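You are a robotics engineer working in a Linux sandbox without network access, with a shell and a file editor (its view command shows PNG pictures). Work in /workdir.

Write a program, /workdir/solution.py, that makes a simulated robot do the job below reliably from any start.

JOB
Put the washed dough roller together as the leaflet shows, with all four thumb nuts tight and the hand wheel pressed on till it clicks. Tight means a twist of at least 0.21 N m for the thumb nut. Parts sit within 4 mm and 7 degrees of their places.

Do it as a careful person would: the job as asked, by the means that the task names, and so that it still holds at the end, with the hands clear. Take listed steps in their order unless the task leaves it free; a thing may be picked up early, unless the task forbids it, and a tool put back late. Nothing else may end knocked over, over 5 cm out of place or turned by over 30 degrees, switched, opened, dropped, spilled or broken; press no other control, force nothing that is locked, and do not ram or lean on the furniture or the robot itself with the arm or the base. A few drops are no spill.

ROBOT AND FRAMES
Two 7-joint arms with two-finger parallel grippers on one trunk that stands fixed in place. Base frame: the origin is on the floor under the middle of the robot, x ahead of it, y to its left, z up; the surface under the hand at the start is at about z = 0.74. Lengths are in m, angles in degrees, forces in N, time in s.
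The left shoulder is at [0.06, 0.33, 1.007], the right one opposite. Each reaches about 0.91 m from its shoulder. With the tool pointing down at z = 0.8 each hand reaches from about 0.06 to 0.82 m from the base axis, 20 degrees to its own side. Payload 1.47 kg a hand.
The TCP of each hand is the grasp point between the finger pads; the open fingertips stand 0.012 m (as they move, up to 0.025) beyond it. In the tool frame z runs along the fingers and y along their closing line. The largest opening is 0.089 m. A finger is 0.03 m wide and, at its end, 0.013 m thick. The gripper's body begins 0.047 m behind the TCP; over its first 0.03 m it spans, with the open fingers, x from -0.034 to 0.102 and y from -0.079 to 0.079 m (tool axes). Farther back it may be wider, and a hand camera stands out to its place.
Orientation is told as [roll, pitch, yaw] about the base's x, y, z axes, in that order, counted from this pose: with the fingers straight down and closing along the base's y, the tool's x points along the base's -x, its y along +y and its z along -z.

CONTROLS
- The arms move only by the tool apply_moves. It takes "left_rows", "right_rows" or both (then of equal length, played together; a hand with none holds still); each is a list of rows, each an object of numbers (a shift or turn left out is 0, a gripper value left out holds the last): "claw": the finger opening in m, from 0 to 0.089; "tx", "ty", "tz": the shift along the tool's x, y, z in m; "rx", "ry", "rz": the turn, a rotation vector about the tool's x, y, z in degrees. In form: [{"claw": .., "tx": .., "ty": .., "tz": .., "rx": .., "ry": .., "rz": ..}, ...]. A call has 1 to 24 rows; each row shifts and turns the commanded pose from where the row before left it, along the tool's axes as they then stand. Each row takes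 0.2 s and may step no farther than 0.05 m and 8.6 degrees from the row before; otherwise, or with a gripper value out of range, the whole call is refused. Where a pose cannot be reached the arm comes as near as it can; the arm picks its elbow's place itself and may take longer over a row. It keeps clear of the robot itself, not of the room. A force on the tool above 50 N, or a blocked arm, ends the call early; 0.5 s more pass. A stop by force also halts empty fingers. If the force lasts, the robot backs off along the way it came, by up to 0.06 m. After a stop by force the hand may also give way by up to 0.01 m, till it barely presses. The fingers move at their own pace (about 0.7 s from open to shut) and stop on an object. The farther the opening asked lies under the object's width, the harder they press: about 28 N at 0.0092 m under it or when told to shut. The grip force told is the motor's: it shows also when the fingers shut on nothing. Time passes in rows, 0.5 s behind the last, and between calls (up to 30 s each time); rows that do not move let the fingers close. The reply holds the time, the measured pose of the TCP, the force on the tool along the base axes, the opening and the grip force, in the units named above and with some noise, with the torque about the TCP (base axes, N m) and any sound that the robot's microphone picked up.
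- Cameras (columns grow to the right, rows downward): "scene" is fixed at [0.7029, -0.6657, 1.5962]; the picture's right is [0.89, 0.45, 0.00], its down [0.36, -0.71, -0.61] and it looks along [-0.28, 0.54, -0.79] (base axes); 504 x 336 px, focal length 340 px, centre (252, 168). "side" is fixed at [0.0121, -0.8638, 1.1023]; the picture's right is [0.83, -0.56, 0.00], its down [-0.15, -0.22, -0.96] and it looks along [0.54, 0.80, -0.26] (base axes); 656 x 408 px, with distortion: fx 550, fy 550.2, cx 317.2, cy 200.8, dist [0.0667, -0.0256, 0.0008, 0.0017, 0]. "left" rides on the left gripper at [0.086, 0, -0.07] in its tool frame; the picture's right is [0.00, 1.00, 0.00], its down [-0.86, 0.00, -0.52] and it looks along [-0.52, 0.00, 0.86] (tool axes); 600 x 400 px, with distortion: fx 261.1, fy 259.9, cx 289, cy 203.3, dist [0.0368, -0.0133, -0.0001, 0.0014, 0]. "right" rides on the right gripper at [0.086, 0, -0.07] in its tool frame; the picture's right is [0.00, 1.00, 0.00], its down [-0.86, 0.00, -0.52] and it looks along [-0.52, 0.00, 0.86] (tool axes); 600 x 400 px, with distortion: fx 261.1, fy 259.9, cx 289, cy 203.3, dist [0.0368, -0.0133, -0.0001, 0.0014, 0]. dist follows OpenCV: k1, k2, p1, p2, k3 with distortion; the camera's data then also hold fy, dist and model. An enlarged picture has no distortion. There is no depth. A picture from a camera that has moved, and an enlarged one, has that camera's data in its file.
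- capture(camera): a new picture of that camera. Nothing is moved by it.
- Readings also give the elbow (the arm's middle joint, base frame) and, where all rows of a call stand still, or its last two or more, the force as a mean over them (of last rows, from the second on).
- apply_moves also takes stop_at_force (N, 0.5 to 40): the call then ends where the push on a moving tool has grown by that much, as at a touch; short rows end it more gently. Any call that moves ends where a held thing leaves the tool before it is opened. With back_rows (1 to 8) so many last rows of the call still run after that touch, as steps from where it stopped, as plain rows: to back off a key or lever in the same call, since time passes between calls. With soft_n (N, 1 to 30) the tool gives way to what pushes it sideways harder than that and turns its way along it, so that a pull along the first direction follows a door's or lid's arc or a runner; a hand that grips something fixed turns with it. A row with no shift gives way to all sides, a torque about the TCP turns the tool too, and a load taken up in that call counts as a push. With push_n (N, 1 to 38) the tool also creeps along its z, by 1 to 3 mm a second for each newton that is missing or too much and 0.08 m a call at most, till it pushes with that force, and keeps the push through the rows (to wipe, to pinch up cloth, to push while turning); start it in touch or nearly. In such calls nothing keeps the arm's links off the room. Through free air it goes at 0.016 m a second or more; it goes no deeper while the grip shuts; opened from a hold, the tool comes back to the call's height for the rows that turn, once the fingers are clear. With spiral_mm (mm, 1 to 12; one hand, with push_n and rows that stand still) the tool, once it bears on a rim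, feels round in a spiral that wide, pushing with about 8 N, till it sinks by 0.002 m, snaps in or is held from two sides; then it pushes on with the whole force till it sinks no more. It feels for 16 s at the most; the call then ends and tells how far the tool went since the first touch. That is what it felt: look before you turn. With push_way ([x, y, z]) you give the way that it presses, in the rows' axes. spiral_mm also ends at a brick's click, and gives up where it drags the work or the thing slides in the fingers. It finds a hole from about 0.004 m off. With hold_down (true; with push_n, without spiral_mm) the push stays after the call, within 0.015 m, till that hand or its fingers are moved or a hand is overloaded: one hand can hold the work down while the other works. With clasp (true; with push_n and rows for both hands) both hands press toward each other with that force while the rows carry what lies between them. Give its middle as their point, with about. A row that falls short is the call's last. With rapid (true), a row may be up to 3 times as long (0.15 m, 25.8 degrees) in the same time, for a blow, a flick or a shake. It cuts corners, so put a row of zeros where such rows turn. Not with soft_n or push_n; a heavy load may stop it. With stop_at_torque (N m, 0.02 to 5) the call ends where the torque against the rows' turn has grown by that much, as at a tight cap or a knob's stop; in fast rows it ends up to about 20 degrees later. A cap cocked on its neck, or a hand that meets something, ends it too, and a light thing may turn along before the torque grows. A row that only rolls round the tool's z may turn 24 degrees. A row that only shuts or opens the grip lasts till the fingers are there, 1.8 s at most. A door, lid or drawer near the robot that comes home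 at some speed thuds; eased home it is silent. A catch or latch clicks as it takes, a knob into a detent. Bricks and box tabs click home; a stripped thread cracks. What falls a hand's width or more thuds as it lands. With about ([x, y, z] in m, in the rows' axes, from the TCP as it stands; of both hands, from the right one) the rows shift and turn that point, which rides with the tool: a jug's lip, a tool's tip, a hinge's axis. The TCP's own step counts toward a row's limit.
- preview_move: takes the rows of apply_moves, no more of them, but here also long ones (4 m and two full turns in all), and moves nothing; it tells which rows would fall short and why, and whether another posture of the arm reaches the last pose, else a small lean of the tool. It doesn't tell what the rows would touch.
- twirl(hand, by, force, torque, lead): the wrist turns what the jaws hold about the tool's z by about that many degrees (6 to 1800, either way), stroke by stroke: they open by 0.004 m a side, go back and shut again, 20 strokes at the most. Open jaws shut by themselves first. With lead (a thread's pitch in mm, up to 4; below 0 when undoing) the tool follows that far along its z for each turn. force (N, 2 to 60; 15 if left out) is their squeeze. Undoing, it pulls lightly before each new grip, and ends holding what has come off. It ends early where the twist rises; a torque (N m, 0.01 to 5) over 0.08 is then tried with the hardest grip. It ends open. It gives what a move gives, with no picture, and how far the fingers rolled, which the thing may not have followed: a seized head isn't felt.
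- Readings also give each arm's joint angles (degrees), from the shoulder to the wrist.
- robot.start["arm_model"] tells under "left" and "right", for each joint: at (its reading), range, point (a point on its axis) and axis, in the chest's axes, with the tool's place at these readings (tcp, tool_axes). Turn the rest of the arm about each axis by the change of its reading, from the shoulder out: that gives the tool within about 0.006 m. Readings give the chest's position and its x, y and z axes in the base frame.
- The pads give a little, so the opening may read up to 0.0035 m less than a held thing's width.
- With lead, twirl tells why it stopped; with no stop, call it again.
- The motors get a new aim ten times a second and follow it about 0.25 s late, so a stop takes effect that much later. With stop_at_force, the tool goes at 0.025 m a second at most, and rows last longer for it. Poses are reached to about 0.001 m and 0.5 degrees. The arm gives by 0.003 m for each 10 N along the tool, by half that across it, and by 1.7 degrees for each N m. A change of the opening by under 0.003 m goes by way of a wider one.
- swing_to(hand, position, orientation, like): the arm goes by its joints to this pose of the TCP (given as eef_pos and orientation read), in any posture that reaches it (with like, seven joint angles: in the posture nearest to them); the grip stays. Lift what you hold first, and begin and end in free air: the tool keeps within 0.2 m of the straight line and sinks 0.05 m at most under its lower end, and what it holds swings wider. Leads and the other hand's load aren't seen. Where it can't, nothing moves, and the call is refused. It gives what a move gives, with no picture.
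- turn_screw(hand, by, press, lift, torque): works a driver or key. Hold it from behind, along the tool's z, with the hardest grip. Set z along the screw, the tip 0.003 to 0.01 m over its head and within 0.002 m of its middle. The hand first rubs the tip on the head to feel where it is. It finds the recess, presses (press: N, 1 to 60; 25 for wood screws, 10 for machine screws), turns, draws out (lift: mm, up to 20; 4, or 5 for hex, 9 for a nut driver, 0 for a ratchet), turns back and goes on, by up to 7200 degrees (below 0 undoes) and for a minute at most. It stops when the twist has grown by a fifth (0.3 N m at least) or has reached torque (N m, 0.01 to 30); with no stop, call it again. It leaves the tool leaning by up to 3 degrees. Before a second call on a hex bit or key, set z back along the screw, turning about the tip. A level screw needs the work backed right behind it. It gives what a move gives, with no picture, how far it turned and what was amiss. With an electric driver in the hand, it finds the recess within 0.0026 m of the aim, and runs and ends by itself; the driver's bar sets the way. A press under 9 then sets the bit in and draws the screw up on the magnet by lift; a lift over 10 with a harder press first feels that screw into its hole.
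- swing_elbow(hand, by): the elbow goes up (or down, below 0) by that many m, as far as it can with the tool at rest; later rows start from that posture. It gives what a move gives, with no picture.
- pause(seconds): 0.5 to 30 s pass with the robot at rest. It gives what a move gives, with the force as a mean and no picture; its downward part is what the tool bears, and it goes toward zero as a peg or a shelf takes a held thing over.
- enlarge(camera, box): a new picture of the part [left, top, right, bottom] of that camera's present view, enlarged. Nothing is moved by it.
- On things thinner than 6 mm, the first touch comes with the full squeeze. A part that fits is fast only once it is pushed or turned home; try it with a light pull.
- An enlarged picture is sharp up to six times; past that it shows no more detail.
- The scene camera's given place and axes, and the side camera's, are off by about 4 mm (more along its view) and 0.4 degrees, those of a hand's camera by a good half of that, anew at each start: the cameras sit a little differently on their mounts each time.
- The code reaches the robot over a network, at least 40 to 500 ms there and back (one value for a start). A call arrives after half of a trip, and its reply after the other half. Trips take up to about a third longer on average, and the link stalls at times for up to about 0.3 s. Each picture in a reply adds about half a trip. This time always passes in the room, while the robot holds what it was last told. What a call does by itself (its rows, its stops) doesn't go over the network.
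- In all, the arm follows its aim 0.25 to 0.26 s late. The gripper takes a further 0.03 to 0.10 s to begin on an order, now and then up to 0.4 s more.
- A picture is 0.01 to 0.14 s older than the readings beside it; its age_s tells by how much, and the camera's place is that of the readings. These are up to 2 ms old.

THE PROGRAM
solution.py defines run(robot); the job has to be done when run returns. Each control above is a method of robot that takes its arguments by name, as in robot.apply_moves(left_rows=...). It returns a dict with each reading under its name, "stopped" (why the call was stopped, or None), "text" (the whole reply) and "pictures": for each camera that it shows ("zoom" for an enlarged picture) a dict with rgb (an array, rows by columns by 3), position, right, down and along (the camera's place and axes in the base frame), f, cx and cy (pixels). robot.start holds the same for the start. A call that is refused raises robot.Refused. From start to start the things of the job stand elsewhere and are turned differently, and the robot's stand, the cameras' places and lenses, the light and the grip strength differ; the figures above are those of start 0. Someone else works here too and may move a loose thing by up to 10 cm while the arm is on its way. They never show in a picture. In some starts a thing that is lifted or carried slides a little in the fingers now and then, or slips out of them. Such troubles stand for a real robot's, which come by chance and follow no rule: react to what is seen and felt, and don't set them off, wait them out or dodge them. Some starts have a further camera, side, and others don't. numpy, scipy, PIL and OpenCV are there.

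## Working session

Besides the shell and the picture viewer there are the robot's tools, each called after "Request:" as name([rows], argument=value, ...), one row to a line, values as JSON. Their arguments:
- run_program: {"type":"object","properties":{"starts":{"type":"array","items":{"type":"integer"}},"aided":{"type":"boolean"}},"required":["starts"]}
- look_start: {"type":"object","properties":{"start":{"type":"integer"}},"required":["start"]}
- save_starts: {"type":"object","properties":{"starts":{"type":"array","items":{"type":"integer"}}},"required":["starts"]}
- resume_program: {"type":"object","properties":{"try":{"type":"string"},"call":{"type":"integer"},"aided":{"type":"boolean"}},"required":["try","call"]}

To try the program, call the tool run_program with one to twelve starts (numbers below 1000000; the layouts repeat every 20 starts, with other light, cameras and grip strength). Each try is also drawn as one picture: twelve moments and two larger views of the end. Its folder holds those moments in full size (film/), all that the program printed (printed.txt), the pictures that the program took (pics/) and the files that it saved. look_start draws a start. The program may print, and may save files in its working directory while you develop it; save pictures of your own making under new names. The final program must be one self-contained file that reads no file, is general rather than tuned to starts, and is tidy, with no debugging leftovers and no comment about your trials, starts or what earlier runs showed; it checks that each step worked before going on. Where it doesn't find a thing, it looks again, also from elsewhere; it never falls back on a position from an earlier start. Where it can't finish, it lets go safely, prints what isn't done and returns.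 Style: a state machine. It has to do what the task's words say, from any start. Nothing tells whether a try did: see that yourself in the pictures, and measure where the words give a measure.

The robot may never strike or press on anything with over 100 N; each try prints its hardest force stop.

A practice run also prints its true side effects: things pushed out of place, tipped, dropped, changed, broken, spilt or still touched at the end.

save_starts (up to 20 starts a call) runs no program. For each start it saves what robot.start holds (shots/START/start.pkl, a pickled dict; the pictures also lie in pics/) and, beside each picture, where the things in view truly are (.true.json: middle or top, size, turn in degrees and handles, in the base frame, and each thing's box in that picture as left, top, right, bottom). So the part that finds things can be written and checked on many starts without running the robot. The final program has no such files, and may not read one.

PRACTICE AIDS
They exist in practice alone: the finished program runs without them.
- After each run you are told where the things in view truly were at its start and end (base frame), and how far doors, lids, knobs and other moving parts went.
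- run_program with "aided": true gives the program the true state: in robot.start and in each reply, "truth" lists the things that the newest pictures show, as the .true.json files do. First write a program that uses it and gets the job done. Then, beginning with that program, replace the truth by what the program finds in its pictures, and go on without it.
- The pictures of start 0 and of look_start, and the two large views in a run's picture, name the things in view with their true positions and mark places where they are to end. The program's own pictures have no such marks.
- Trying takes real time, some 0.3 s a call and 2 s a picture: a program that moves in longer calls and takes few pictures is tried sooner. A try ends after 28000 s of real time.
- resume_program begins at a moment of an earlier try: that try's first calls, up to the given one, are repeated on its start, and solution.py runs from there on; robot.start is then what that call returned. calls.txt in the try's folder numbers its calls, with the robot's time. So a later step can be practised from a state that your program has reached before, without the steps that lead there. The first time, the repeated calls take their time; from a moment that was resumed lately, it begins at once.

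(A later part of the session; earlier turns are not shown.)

```bash
cd /workdir; ls -la . src dev runs | head -120; cat build.sh
```

```text
.:
total 76
drwxr-xr-x  9 agent agent  4096 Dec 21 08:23 .
drwxr-xr-x 22 root  root   4096 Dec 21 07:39 ..
drwxr-xr-x  2 agent agent  4096 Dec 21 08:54 __pycache__
-rwxr-xr-x  1 agent agent   182 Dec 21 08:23 build.sh
drwxr-xr-x  3 agent agent  4096 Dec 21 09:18 dev
drwxr-xr-x  2 agent agent  4096 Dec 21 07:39 pics
drwxr-xr-x 27 agent agent  4096 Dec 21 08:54 runs
drwxr-xr-x 22 agent agent  4096 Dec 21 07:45 shots
-rw-r--r--  1 agent agent 29203 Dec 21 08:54 solution.py
drwxr-xr-x  2 agent agent  4096 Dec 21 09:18 src
drwxr-xr-x  3 agent agent  4096 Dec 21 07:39 start0

dev:
total 17680
drwxr-xr-x 3 agent agent    4096 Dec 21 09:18 .
drwxr-xr-x 9 agent agent    4096 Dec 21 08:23 ..
-rw-r--r-- 1 agent agent   41781 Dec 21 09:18 all.py
-rw-r--r-- 1 agent agent    2826 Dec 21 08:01 calib_try.py
-rw-r--r-- 1 agent agent    1359 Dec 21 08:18 collect.py
-rw-r--r-- 1 agent agent    9187 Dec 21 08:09 dims.py
-rw-r--r-- 1 agent agent    3153 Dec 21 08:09 dims_state.pkl
-rw-r--r-- 1 agent agent    1713 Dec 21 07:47 lib0.py
-rw-r--r-- 1 agent agent    2070 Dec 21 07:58 lib1.py
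-rw-r--r-- 1 agent agent     635 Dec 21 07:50 mos.py
-rw-r--r-- 1 agent agent    1951 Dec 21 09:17 off.py
-rw-r--r-- 1 agent agent     792 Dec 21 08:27 p1.py
-rw-r--r-- 1 agent agent    2964 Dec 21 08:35 p2.py
-rw-r--r-- 1 agent agent    1640 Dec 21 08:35 p3.py
-rw-r--r-- 1 agent agent    2681 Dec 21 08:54 p4.py
-rw-r--r-- 1 agent agent    1988 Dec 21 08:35 proto_lib.py
drwxr-xr-x 2 agent agent    4096 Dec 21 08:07 s7
-rw-r--r-- 1 agent agent    2186 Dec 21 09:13 t_cal.py
-rw-r--r-- 1 agent agent    1991 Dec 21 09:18 t_find.py
-rw-r--r-- 1 agent agent     319 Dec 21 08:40 t_plan.py
-rw-r--r-- 1 agent agent    1615 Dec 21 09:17 t_z.py
-rw-r--r-- 1 agent agent     948 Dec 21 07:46 tile.py
-rw-r--r-- 1 agent agent 2971357 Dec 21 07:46 tile_left0.png
-rw-r--r-- 1 agent agent 2904734 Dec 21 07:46 tile_left1.png
-rw-r--r-- 1 agent agent 2974548 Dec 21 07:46 tile_right0.png
-rw-r--r-- 1 agent agent 2956544 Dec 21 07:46 tile_right1.png
-rw-r--r-- 1 agent agent 2456178 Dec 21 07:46 tile_scene0.png
-rw-r--r-- 1 agent agent 2414852 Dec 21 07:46 tile_scene1.png
-rw-r--r-- 1 agent agent 1271929 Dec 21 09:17 v.png

runs:
total 108
drwxr-xr-x 27 agent agent 4096 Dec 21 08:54 .
drwxr-xr-x  9 agent agent 4096 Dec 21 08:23 ..
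drwxr-xr-x  3 agent agent 4096 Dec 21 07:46 002_start1
drwxr-xr-x  4 agent agent 4096 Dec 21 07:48 003_start0
drwxr-xr-x  4 agent agent 4096 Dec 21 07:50 004_start0
drwxr-xr-x  4 agent agent 4096 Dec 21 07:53 005_start0
drwxr-xr-x  4 agent agent 4096 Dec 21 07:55 006_start0
drwxr-xr-x  4 agent agent 4096 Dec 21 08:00 007_start0
drwxr-xr-x  4 agent agent 4096 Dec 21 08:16 008_start1
drwxr-xr-x  4 agent agent 4096 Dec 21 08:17 008_start19
drwxr-xr-x  4 agent agent 4096 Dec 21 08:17 008_start5
drwxr-xr-x  4 agent agent 4096 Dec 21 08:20 009_start10
drwxr-xr-x  4 agent agent 4096 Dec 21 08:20 009_start11
drwxr-xr-x  4 agent agent 4096 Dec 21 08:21 009_start12
drwxr-xr-x  4 agent agent 4096 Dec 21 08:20 009_start15
drwxr-xr-x  4 agent agent 4096 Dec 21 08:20 009_start18
drwxr-xr-x  4 agent agent 4096 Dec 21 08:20 009_start19
drwxr-xr-x  4 agent agent 4096 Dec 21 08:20 009_start4
drwxr-xr-x  4 agent agent 4096 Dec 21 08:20 009_start6
drwxr-xr-x  4 agent agent 4096 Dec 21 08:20 009_start7
drwxr-xr-x  4 agent agent 4096 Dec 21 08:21 009_start8
drwxr-xr-x  4 agent agent 4096 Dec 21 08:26 010_start0
drwxr-xr-x  4 agent agent 4096 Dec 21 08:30 011_start0
drwxr-xr-x  4 agent agent 4096 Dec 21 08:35 012_start0
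drwxr-xr-x  4 agent agent 4096 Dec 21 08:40 013_start0
drwxr-xr-x  4 agent agent 4096 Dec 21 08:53 014_start0
drwxr-xr-x  4 agent agent 4096 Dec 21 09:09 015_start0

src:
total 68
drwxr-xr-x 2 agent agent 4096 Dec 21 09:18 .
drwxr-xr-x 9 agent agent 4096 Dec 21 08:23 ..
-rw-r--r-- 1 agent agent 2016 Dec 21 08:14 00_head.py
-rw-r--r-- 1 agent agent 6165 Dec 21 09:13 10_shapes.py
-rw-r--r-- 1 agent agent 5080 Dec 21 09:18 11_parts.py
-rw-r--r-- 1 agent agent 5440 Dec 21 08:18 20_arm.py
-rw-r--r-- 1 agent agent 6263 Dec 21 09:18 30_camera.py
-rw-r--r-- 1 agent agent 8650 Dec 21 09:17 32_fit.py
-rw-r--r-- 1 agent agent 5847 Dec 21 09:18 34_find.py
-rw-r--r-- 1 agent agent 2320 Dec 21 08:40 40_plan.py
#!/bin/bash
# build.sh [extra files...] : src/*.py (+ extras) -> solution.py
cd /workdir; cat src/[0-9]*.py "$@" > solution.py; python -m py_compile solution.py && wc -l solution.py
```

```bash
cd /workdir; cat src/00_head.py src/10_shapes.py src/11_parts.py
```

```text
"""Assembles the dough roller with two arms, guided by the hand cameras and by touch."""
import functools
import itertools
from dataclasses import dataclass, field

import cv2
import numpy as np
from scipy import ndimage
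from scipy.spatial import ConvexHull
from scipy.spatial.transform import Rotation

X, Y, Z = np.eye(3)
HANDS = ("left", "right")


# ------------------------------------------------------------------ poses (4 x 4 matrices)

def pose(place=(0, 0, 0), axes=None):
    result = np.eye(4)
    result[:3, 3] = place
    if axes is not None:
        result[:3, :3] = axes
    return result


def shift(x=0.0, y=0.0, z=0.0):
    return pose((x, y, z))


def rotation(vector):
    return cv2.Rodrigues(np.asarray(vector, float))[0]


def turn(axis, degrees):
    return pose(axes=rotation(axis * np.radians(degrees)))


def rotation_vector(axes):
    return Rotation.from_matrix(axes).as_rotvec()


def inverse(at):
    return pose(-at[:3, :3].T @ at[:3, 3], at[:3, :3].T)


def carry(at, points):
    return np.asarray(points) @ at[:3, :3].T + at[:3, 3]


def moved(at, by):
    return pose(by) @ at


def nudge(at, twist):
    """The pose shifted by twist[:3] and turned about its own origin by twist[3:], in base axes."""
    return pose(at[:3, 3] + twist[:3], rotation(twist[3:]) @ at[:3, :3])


def twist_between(start, end):
    return np.r_[end[:3, 3] - start[:3, 3], rotation_vector(end[:3, :3] @ start[:3, :3].T)]


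def apart(first, second):
    """Distance in m and angle in degrees between two poses."""
    twist = twist_between(first, second)
    return np.linalg.norm(twist[:3]), np.degrees(np.linalg.norm(twist[3:]))


def heading(at):
    return np.degrees(np.arctan2(at[1, 0], at[0, 0]))


def unit(vector):
    return vector / np.maximum(np.linalg.norm(vector, axis=-1, keepdims=True), 1e-12)


POINTING_DOWN = turn(Y, 180)


def tool_pose(place, orientation):
    axes = Rotation.from_euler("xyz", orientation, degrees=True).as_matrix()
    return pose(place, axes) @ POINTING_DOWN


# ------------------------------------------------------------------ shapes

class Solid:
    """A convex body: its corners, its planes (n . p + d <= 0 inside) and its edges."""

    def __init__(self, corners, colour=None):
        corners = np.array(corners, float)
        hull = ConvexHull(corners)
        self.colour = colour
        self.corners = corners[hull.vertices]
        _, first, face = np.unique(np.round(hull.equations, 5) + 0.0, axis=0,
                                   return_index=True, return_inverse=True)
        self.planes = hull.equations[first]
        self.edges = []
        for i, neighbours in enumerate(hull.neighbors):
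            for k, j in enumerate(neighbours):
                if i < j and face[i] != face[j]:
                    start, end = corners[np.delete(hull.simplices[i], k)]
                    self.edges.append((start, end, self.planes[face[i], :3], self.planes[face[j], :3]))
        self.middle, self.half = (corners.min(0) + corners.max(0)) / 2, np.ptp(corners, axis=0) / 2
        self.radius = np.linalg.norm(corners - self.middle, axis=1).max()

    def gap(self, points):
        """A lower bound on each point's distance from the body; below zero inside it."""
        return (points @ self.planes[:, :3].T + self.planes[:, 3]).max(-1)

    def entry(self, eye, targets):
        """How far along each line from the eye to its target the body begins (inf if it is missed)."""
        ways = targets - eye
        result = np.full(len(ways), np.inf)
        near = np.linalg.norm(np.cross(unit(ways), self.middle - eye), axis=1) < self.radius
        if near.any():
            rate = ways[near] @ self.planes[:, :3].T
            rate[np.abs(rate) < 1e-12] = 1e-12
            crossing = -(self.planes[:, :3] @ eye + self.planes[:, 3]) / rate
            enter = np.where(rate < 0, crossing, -np.inf).max(1)
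            leave = np.where(rate > 0, crossing, np.inf).min(1)
            result[near] = np.where((enter < leave) & (enter > 0), enter, np.inf)
        return result


def box(xs, ys, zs, colour=None):
    return Solid(list(itertools.product(xs, ys, zs)), colour)


def span(half):
    return -half, half


def circle(axis, middle, radius, sides):
    angles = (np.arange(sides) + 0.5) * 2 * np.pi / sides
    first, second = np.roll(axis, 1), np.roll(axis, 2)
    return middle + radius * (np.outer(np.cos(angles), first) + np.outer(np.sin(angles), second))


def turned(axis, through, profile, colour=None):
    """A convex body of revolution; the profile lists (place along the axis, radius)."""
    sides = 40 if max(radius for _, radius in profile) > 0.012 else 20
    return Solid(np.vstack([circle(axis, through + axis * along, radius, sides)
                            for along, radius in profile]), colour)


class Shape:
    """A thing made of solids, with points along its edges and round the mouths of its holes."""

    def __init__(self, solids, holes=(), spacing=0.002):
        self.solids = solids
        self.corners = np.vstack([solid.corners for solid in solids])
        self.middle, self.half = (self.corners.min(0) + self.corners.max(0)) / 2, np.ptp(self.corners, axis=0) / 2
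        rows, colours = [], []
        for solid in solids:
            own = []
            for start, end, first, second in solid.edges:
                count = max(1, round(np.linalg.norm(end - start) / spacing))
                for share in (np.arange(count) + 0.5) / count:
                    own.append((start + share * (end - start), unit(end - start), first, second))
            own = np.array(own)
            free = np.ones(len(own), bool)
            for other in solids:
                if other is not solid:
                    for out, back in ((2, 3), (3, 2)):
                        probe = own[:, 0] + 2e-4 * own[:, out] - 1e-4 * own[:, back]
                        free &= other.gap(probe) > 0
            rows.extend(own[free])
            colours += [solid.colour] * free.sum()
        for axis, middle, radius in holes:
            for point in circle(np.abs(axis), np.array(middle), radius, 16):
                inward = unit(middle - point)
                rows.append((point, np.cross(axis, inward), axis, inward))
                colours.append(HOLE)
        self.points, self.tangents, self.first, self.second = np.array(rows).transpose(1, 0, 2)
        self.colours = np.array(colours)
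        self.sharp = (self.first * self.second).sum(1) < 0.6

    def outline(self, eye):
        """Which of the points lie on a contour or on a sharp edge that faces the eye."""
        toward = eye - self.points
        first, second = (toward * self.first).sum(1), (toward * self.second).sum(1)
        shown = (first * second < 0) | (self.sharp & (first > 0) & (second > 0))
        return np.flatnonzero(shown & ((self.colours != HOLE) | (first > 0.2 * np.linalg.norm(toward, axis=1))))

    def least_gap(self, points, most):
        """The least distance of the points from the shape, or `most` if all are farther."""
        points = points[(np.abs(points - self.middle) < self.half + most).all(1)]
        for solid in self.solids if len(points) else ():
            near = points[(np.abs(points - solid.middle) < solid.half + max(most, 0)).all(1)]
            if len(near):
                most = min(most, solid.gap(near).min())
        return most

    def entry(self, eye, targets):
        return np.min([solid.entry(eye, targets) for solid in self.solids], 0)


def clearance(shape, at, others, most=0.01):
    """The least gap between a shape at a pose and the others, a list of (shape, pose)."""
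    into = inverse(at)
    for other, other_at in others:
        relative = into @ other_at
        reach = np.abs(relative[:3, :3]) @ other.half + shape.half + most
        if (np.abs(carry(relative, other.middle) - shape.middle) < reach).all():
            most = shape.least_gap(carry(relative, other.points), most)
            most = other.least_gap(carry(inverse(relative), shape.points), most)
            if most < 0:
                break
    return most


HOLE, RED, GREEN, YELLOW, BLUE, ORANGE, WOOD, WHITE, STEEL, BLACK = range(10)
SIGNS = (-1, 1)

# Each part's x runs along the rollers when it is fitted, and its z up.
TABLE, BOARD_TOP = 0.740, 0.749
PLATE_TOP = 0.012
FRAME_X, ROD_Y, ROD_TOP = 0.085, 0.036, 0.162
PEG_X, PEG_Y, PEG_SHOULDER, PEG_TOP = 0.050, 0.054, 0.064, 0.074
FRAME_HEIGHT, SLOT_FLOOR, SLOT_HALF = 0.1226, 0.032, 0.009


def base_shape():
    solids = [box(span(0.110), span(0.070), (0, PLATE_TOP), RED)]
    for i, j in itertools.product(SIGNS, SIGNS):
        rod, peg = np.array([i * FRAME_X, j * ROD_Y, 0]), np.array([i * PEG_X, j * PEG_Y, 0])
        solids += [
            turned(Z, rod, [(PLATE_TOP, 0.004), (ROD_TOP - 0.005, 0.004), (ROD_TOP, 0.002)], STEEL),
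            turned(Z, peg, [(PLATE_TOP, 0.007), (PEG_SHOULDER, 0.007)], STEEL),
            turned(Z, peg, [(PEG_SHOULDER, 0.0035), (PEG_TOP - 0.003, 0.0035), (PEG_TOP, 0.002)], STEEL)]
    return Shape(solids, spacing=0.004)


def frame_shape():
    solids = [box(span(0.010), span(0.048), (0, SLOT_FLOOR), WHITE)]
    for j in SIGNS:
        outline = [(SLOT_HALF, SLOT_FLOOR), (0.048, SLOT_FLOOR), (0.048, FRAME_HEIGHT),
                   (SLOT_HALF + 0.004, FRAME_HEIGHT), (SLOT_HALF, FRAME_HEIGHT - 0.004)]
        solids.append(Solid([(x, j * y, z) for x in span(0.010) for y, z in outline], WHITE))
    holes = [(Z, (0, j * ROD_Y, FRAME_HEIGHT), 0.005) for j in SIGNS]
    return Shape(solids, holes, spacing=0.003)


def roller_shape(colour, with_stub):
    solids = [turned(X, 0 * X, [(-0.068, 0.020), (0.068, 0.020)], colour)]
    solids += [turned(X, 0 * X, [(i * 0.068, 0.008), (i * 0.097, 0.008)], STEEL) for i in SIGNS]
    if with_stub:
        solids.append(turned(X, 0 * X, [(0.097, 0.006), (0.114, 0.006), (0.1175, 0.0035)], STEEL))
    return Shape(solids, spacing=0.003)


def block_shape(height, colour):
    half = height / 2
    core = [(x, j * y, k * z) for x in span(0.010) for j in SIGNS for k in SIGNS
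            for y, z in ((0.008, half - 0.003), (0.0055, half))]
    solids = [Solid(core, colour), box(span(0.0125), span(0.008), span(half - 0.004), colour)]
    solids += [box((i * 0.0125, i * 0.014), span(0.014), span(half - 0.003), colour) for i in SIGNS]
    return Shape(solids, spacing=0.0015)


def feed_table_shape():
    solids = [box(span(0.066), span(0.029), (0, 0.009), GREEN)]
    solids += [box((i * 0.060, i * 0.066), span(0.029), (0.009, 0.0255), GREEN) for i in SIGNS]
    return Shape(solids, [(Z, (i * PEG_X, 0, 0.009), 0.0045) for i in SIGNS], spacing=0.003)


def bar_shape():
    return Shape([box(span(0.010), span(0.048), span(0.005), STEEL)],
                 [(k * Z, (0, j * ROD_Y, k * 0.005), 0.005) for j in SIGNS for k in SIGNS])


def nut_shape():
    return Shape([turned(Z, 0 * Z, [(0.004, 0.015), (0.015, 0.015)], BLACK),
                  turned(Z, 0 * Z, [(0, 0.009), (0.004, 0.009)], BLACK)],
                 [(Z, (0, 0, 0.015), 0.004), (-Z, (0, 0, 0), 0.004)])


def wheel_shape():
    return Shape([turned(X, 0 * X, [(-0.0062, 0.026), (0.007, 0.026)], BLACK),
                  turned(X, 0 * X, [(-0.0183, 0.011), (-0.0062, 0.011)], BLACK),
                  turned(X, 0.017 * Z, [(0.007, 0.0055), (0.031, 0.0055), (0.033, 0.004)], RED)])


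SHAPES = {
    "base": base_shape(), "side frame": frame_shape(),
    "steel roller": roller_shape(STEEL, True), "wooden roller": roller_shape(ORANGE, False),
    "gap block": block_shape(0.032, YELLOW), "top block": block_shape(0.026, BLUE),
    "feed table": feed_table_shape(), "top bar": bar_shape(),
    "thumb nut": nut_shape(), "hand wheel": wheel_shape(),
}


def fingertip(opening):
    """How far the fingertips stand beyond the TCP: they swing on an arc."""
    return np.sqrt(0.055 ** 2 - (opening / 2 - 0.009) ** 2) - 0.030


def gripper_shape(opening):
    """The hand in the tool frame; the first solids are the fingers, their links and the housing."""
    return gripper_shape_mm(round(1000 * opening))


@functools.lru_cache(maxsize=None)
def gripper_shape_mm(opening):
    pad, tip = opening / 2000, fingertip(opening / 1000)
    solids = [box(span(0.015), (j * pad, j * (pad + 0.013)), (tip - 0.042, tip)) for j in SIGNS]
    for j in SIGNS:
        links = [(pad, tip - 0.042), (pad + 0.016, tip - 0.042), (pad + 0.032, tip - 0.060),
                 (pad + 0.026, tip - 0.070), (0.3 * pad + 0.012, -0.050)]
        solids.append(Solid([(x, j * y, z) for x in span(0.014) for y, z in links]))
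    housing = [(i * x, j * 0.052, z) for i in SIGNS for j in SIGNS for x, z in ((0.026, -0.047), (0.039, -0.155))]
    camera = carry(CAMERA_MOUNT, list(itertools.product(span(0.014), span(0.014), (-0.026, 0.002))))
    solids += [
        Solid(housing), box(span(0.008), span(0.087), (-0.095, -0.045)),
        box((-0.058, -0.030), span(0.018), (-0.123, -0.083)), Solid(camera),
        Solid([(x, y, z + dz) for x, z in ((0.035, -0.125), (0.085, -0.092)) for y in span(0.006) for dz in span(0.006)]),
        turned(Z, 0 * Z, [(-0.155, 0.048), (-0.19, 0.048), (-0.21, 0.075), (-0.31, 0.075)])]
    return Shape(solids, spacing=0.006)


CAMERA_MOUNT = shift(0.0858, 0, -0.07) @ turn(Y, -31.1) @ turn(Z, 90)
```

```bash
cd /workdir; cat src/20_arm.py src/30_camera.py
```

```text
# ------------------------------------------------------------------ arms

class Trouble(Exception):
    """A step did not work out; the state machine decides what follows."""


class Dropped(Trouble):
    """The held part has left the fingers."""


def lean_and_yaw(tool):
    """Splits a tool's orientation into a yaw (degrees) and a lean from the vertical (a rotation vector)."""
    axis = np.cross(-Z, tool[:3, 2])
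    lean = unit(axis) * np.arctan2(np.linalg.norm(axis), -tool[2, 2])
    return lean, heading(pose(axes=rotation(-lean)) @ tool @ POINTING_DOWN)


def upright_tool(place, yaw, lean=(0, 0, 0)):
    return pose(place, rotation(lean)) @ turn(Z, yaw) @ POINTING_DOWN


def wrapped(degrees):
    return (degrees + 180) % 360 - 180


class Arm:
    """One arm: where it is, where it can go, and the calls that move it."""

    def __init__(self, robot, side):
        self.robot, self.side = robot, side
        self.sign = 1 if side == "left" else -1
        model = robot.start["arm_model"][side]
        points, tcp, along = np.array(model["point"]), np.array(model["tcp"]), np.array(model["tool_axes"][2])
        self.shoulder = points[1] + robot.start["chest position"]
        self.length = np.linalg.norm(points[3] - points[1]) + np.linalg.norm(points[4] - points[3])
        self.wrist_behind = (tcp - points[5]) @ along
        self.wrist_aside = np.linalg.norm(tcp - points[5] - self.wrist_behind * along)
        self.read(robot.start)
        self.camera = Camera(self)

    def read(self, reply):
        self.reply = reply
        self.now = tool_pose(reply[self.side + "_eef_pos"], reply[self.side + "_orientation"])
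        self.width = reply[self.side + "_width"]
        self.force = np.array(reply[self.side + "_wrist_force"])
        self.torque = np.array(reply[self.side + "_ft_torque"])
        self.roll = reply[self.side + "_joint angles"][6]

    def bearing(self, tool):
        return np.degrees(np.arctan2(*(tool[:3, 3] - self.shoulder)[1::-1]))

    def roll_for(self, tool):
        """About where the last joint stands at this pose, in degrees from its middle."""
        return self.sign * wrapped(lean_and_yaw(tool)[1] - self.bearing(tool) - 180)

    def slack(self, tool):
        """How much longer the arm is than this pose needs."""
        to_hand = tool[:3, 3] - self.wrist_behind * tool[:3, 2] - self.shoulder
        along = to_hand @ tool[:3, 2]
        stretch = np.hypot(np.linalg.norm(to_hand - along * tool[:3, 2]) - self.wrist_aside, along)
        return min(self.length - stretch, stretch - 0.12)

    def reaches(self, tool):
        return self.slack(tool) > 0.012 and abs(self.roll_for(tool)) < 145

    def pulled_in(self, tool, slack=0.02):
        """The pose, drawn level toward the shoulder as far as it takes to reach it."""
        way = unit((self.shoulder - tool[:3, 3]) * (1, 1, 0))
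        for _ in range(30):
            if self.slack(tool) < slack:
                tool = moved(tool, 0.01 * way)
        return tool

    def between(self, start, goal, step, degrees=8.0):
        """Poses from start to goal, turning the way round that the last joint allows."""
        (lean, yaw), (goal_lean, goal_yaw) = lean_and_yaw(start), lean_and_yaw(goal)
        roll = self.roll_for(start)
        if apart(start, self.now)[1] < 5:
            roll = self.roll + wrapped(roll - self.roll)
        spin = wrapped(goal_yaw - yaw)
        if abs(spin) > 10:
            spin = self.sign * (self.roll_for(goal) - roll) + self.bearing(goal) - self.bearing(start)
        way = goal[:3, 3] - start[:3, 3]
        angle = np.hypot(spin, np.degrees(np.linalg.norm(goal_lean - lean)))
        count = max(1, int(np.ceil(max(np.linalg.norm(way) / step, angle / degrees))))
        return [upright_tool(start[:3, 3] + share * way, yaw + share * spin, lean + share * (goal_lean - lean))
                for share in np.arange(1, count + 1) / count]

    def play(self, rows, **options):
        """Sends rows; returns why they were stopped, or None."""
        for first in range(0, len(rows), 24):
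            self.read(self.robot.apply_moves(**{self.side + "_rows": rows[first:first + 24]}, **options))
            if self.reply["stopped"]:
                break
        return self.reply["stopped"]

    def move(self, *goals, step=0.04, rest=2, claw=None, **options):
        """Goes through the goals in straight lines; returns why it was stopped, or None."""
        rows, last = [], self.now
        for goal in goals:
            for target in self.between(last, goal, step):
                change = inverse(last) @ target
                values = np.r_[change[:3, 3], np.degrees(rotation_vector(change[:3, :3]))]
                rows.append(dict(zip(("tx", "ty", "tz", "rx", "ry", "rz"), values.tolist())))
                last = target
        if claw is not None:
            rows[0]["claw"] = claw
        return self.play(rows + [{"tx": 0.0}] * rest, **options)

    def settle(self, goal, within=0.0006):
        """Corrects the aim until the measured pose is the goal."""
        for _ in range(4):
            distance, angle = apart(self.now, goal)
            if distance < within and angle < 0.4:
                break
            gain = 1.0 if distance > 0.0015 else 0.7
            if self.move(nudge(self.now, gain * twist_between(self.now, goal))):
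                break

    def fingers(self, opening):
        self.play([{"claw": float(opening)}])




# ------------------------------------------------------------------ cameras

HUES = {  # the angle of (log red / green, log blue / green), its tolerance, and the strengths where it sets in and is full
    RED: (1, 20, 0.16, 0.32), GREEN: (-147, 22, 0.2, 0.36), YELLOW: (-80, 11, 0.34, 0.50), BLUE: (126, 18, 0.2, 0.34),
    ORANGE: (-53, 12, 0.28, 0.40), WOOD: (-58, 18, 0.11, 0.19),
}


def ramp(values, low, high):
    return np.clip((values - low) / (high - low), 0, 1)


def chroma_of(shade):
    return shade[..., [0, 2]] - shade[..., 1:2]


class Camera:
    """A hand camera, with the corrections that calibration finds for it."""

    def __init__(self, arm):
        self.arm, self.mount, self.offsets = arm, CAMERA_MOUNT, []
        picture = arm.robot.start["pictures"][arm.side]
        shade = cv2.blur(np.log(picture["rgb"].astype(np.float32) + 10), (5, 5))[::4, ::4]
        chromas = chroma_of(shade[shade.min(2) > np.log(70)])
        self.cast = np.zeros(2)
        for radius in (0.3, 0.25, 0.2, 0.15, 0.12, 0.1):
            near = np.linalg.norm(chromas - self.cast, axis=1) < radius
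            self.cast = np.median(chromas[near], axis=0) if near.any() else self.cast
        self.first = View(self, picture)

    def take(self, around=None):
        """A new view; enlarged if there are points (base frame) that it should be filled with."""
        robot, side = self.arm.robot, self.arm.side
        if around is not None:
            pixels = self.first.pixels(carry(inverse(self.arm.now @ self.mount), around))
            limit = self.first.size
            half = np.clip(np.ptp(pixels, axis=0) / limit, 0.2, 1).max() * limit / 2
            middle = np.clip((pixels.min(0) + pixels.max(0)) / 2, half, limit - half)
            if half[0] < 0.4 * limit[0]:
                frame = [int(value) for value in np.r_[middle - half, middle + half]]
                return View(self, robot.enlarge(camera=side, box=frame)["pictures"]["zoom"])
        return View(self, robot.capture(camera=side)["pictures"][side])


class View:
    """One picture without distortion, and where it was taken from."""

    def __init__(self, camera, picture):
        self.camera, self.opening = camera, camera.arm.width
        self.focal = np.array([picture["f"], picture.get("fy") or picture["f"]])
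        self.centre = np.array([picture["cx"], picture["cy"]]) + (-0.25, -0.5)
        self.rgb = picture["rgb"]
        self.size = np.array(self.rgb.shape[1::-1])
        self.matrix = np.vstack([np.c_[np.diag(self.focal), self.centre], Z])
        if picture.get("dist") is not None:
            sources, _ = cv2.initUndistortRectifyMap(self.matrix, np.array(picture["dist"], float), None, self.matrix,
                                                     self.size.tolist(), cv2.CV_32FC2)
            self.rgb = cv2.remap(self.rgb, sources, None, cv2.INTER_CUBIC, borderMode=cv2.BORDER_REPLICATE)
        left, _, right = np.linalg.svd(np.array([picture["right"], picture["down"], picture["along"]]).T)
        self.given = pose(picture["position"], left @ right) @ inverse(CAMERA_MOUNT)
        camera.offsets.append(twist_between(self.given, camera.arm.now))
        self.tool = nudge(self.given, np.median(camera.offsets, axis=0))
        self.shade = cv2.GaussianBlur(np.log(self.rgb.astype(np.float32) + 20), (0, 0), 0.6)
        self.slopes = [cv2.Scharr(self.shade, -1, dx, 1 - dx, scale=1 / 32) for dx in (1, 0)]
        self.hand = gripper_shape(self.opening), self.tool
        self.likenesses = {}

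    @property
    def eye(self):
        return self.tool @ self.camera.mount

    def pixels(self, seen):
        return seen[..., :2] / np.maximum(seen[..., 2:], 0.005) * self.focal + self.centre

    def project(self, points):
        return self.pixels(carry(inverse(self.eye), points))

    def rays(self, pixels):
        ahead = (np.asarray(pixels) - self.centre) / self.focal
        return unit(np.c_[ahead, np.ones(len(ahead))] @ self.eye[:3, :3].T)

    def inside(self, pixels, border=0):
        return ((pixels >= border) & (pixels <= self.size - 1 - border)).all(-1)

    def covered(self, solids, at, margin):
        """The pixels that the posed solids take up."""
        mask, into = np.zeros(self.size[::-1], np.uint8), inverse(self.eye) @ at
        for solid in solids:
            seen = carry(into, solid.corners)
            if seen[:, 2].max() > 0.02:
                cv2.fillConvexPoly(mask, cv2.convexHull(self.pixels(seen).astype(np.int32)), 1)
        return cv2.dilate(mask, np.ones((2 * margin + 1,) * 2, np.uint8)) > 0

    def free(self):
        """Where the picture is not taken up by the hand."""
        return ~self.covered(self.hand[0].solids[:5], self.tool, 3)

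    def likeness(self, colour):
        """How much each pixel looks like the colour, from 0 to 1."""
        if colour not in self.likenesses:
            smooth = cv2.GaussianBlur(self.rgb.astype(np.float32), (0, 0), 0.7)
            chroma = chroma_of(np.log(smooth + 10)) - self.camera.cast.astype(np.float32)
            strength = np.hypot(chroma[..., 0], chroma[..., 1])
            light = smooth.max(2) / np.percentile(smooth.max(2)[self.free], 75)
            if colour in HUES:
                hue, tolerance, faint, full = HUES[colour]
                off = np.abs(wrapped(np.degrees(np.arctan2(chroma[..., 1], chroma[..., 0])) - hue))
                result = ramp(off, 1.5 * tolerance, 0.7 * tolerance) * ramp(strength, faint, full)
            elif colour == BLACK:
                result = ramp(light, 0.62, 0.42) * ramp(strength, 0.36, 0.22)
            else:
                result = ramp(light, 0.25, 0.45) * ramp(strength, 0.20, 0.11)
            self.likenesses[colour] = result.astype(np.float32)
        return self.likenesses[colour]


def looking_at(point, yaw, distance, tilt=0.0):
    """The tool pose whose camera has the point in the middle of the view that the fingers leave free.

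    At tilt 0 the tool is upright; a positive tilt makes the camera look more level.
    """
    eye = upright_tool(0 * Z, yaw) @ turn(Y, -tilt) @ CAMERA_MOUNT
    way = eye[:3, :3] @ rotation(X * np.radians(15)) @ Z
    return pose(point - distance * way, eye[:3, :3]) @ inverse(CAMERA_MOUNT)
```

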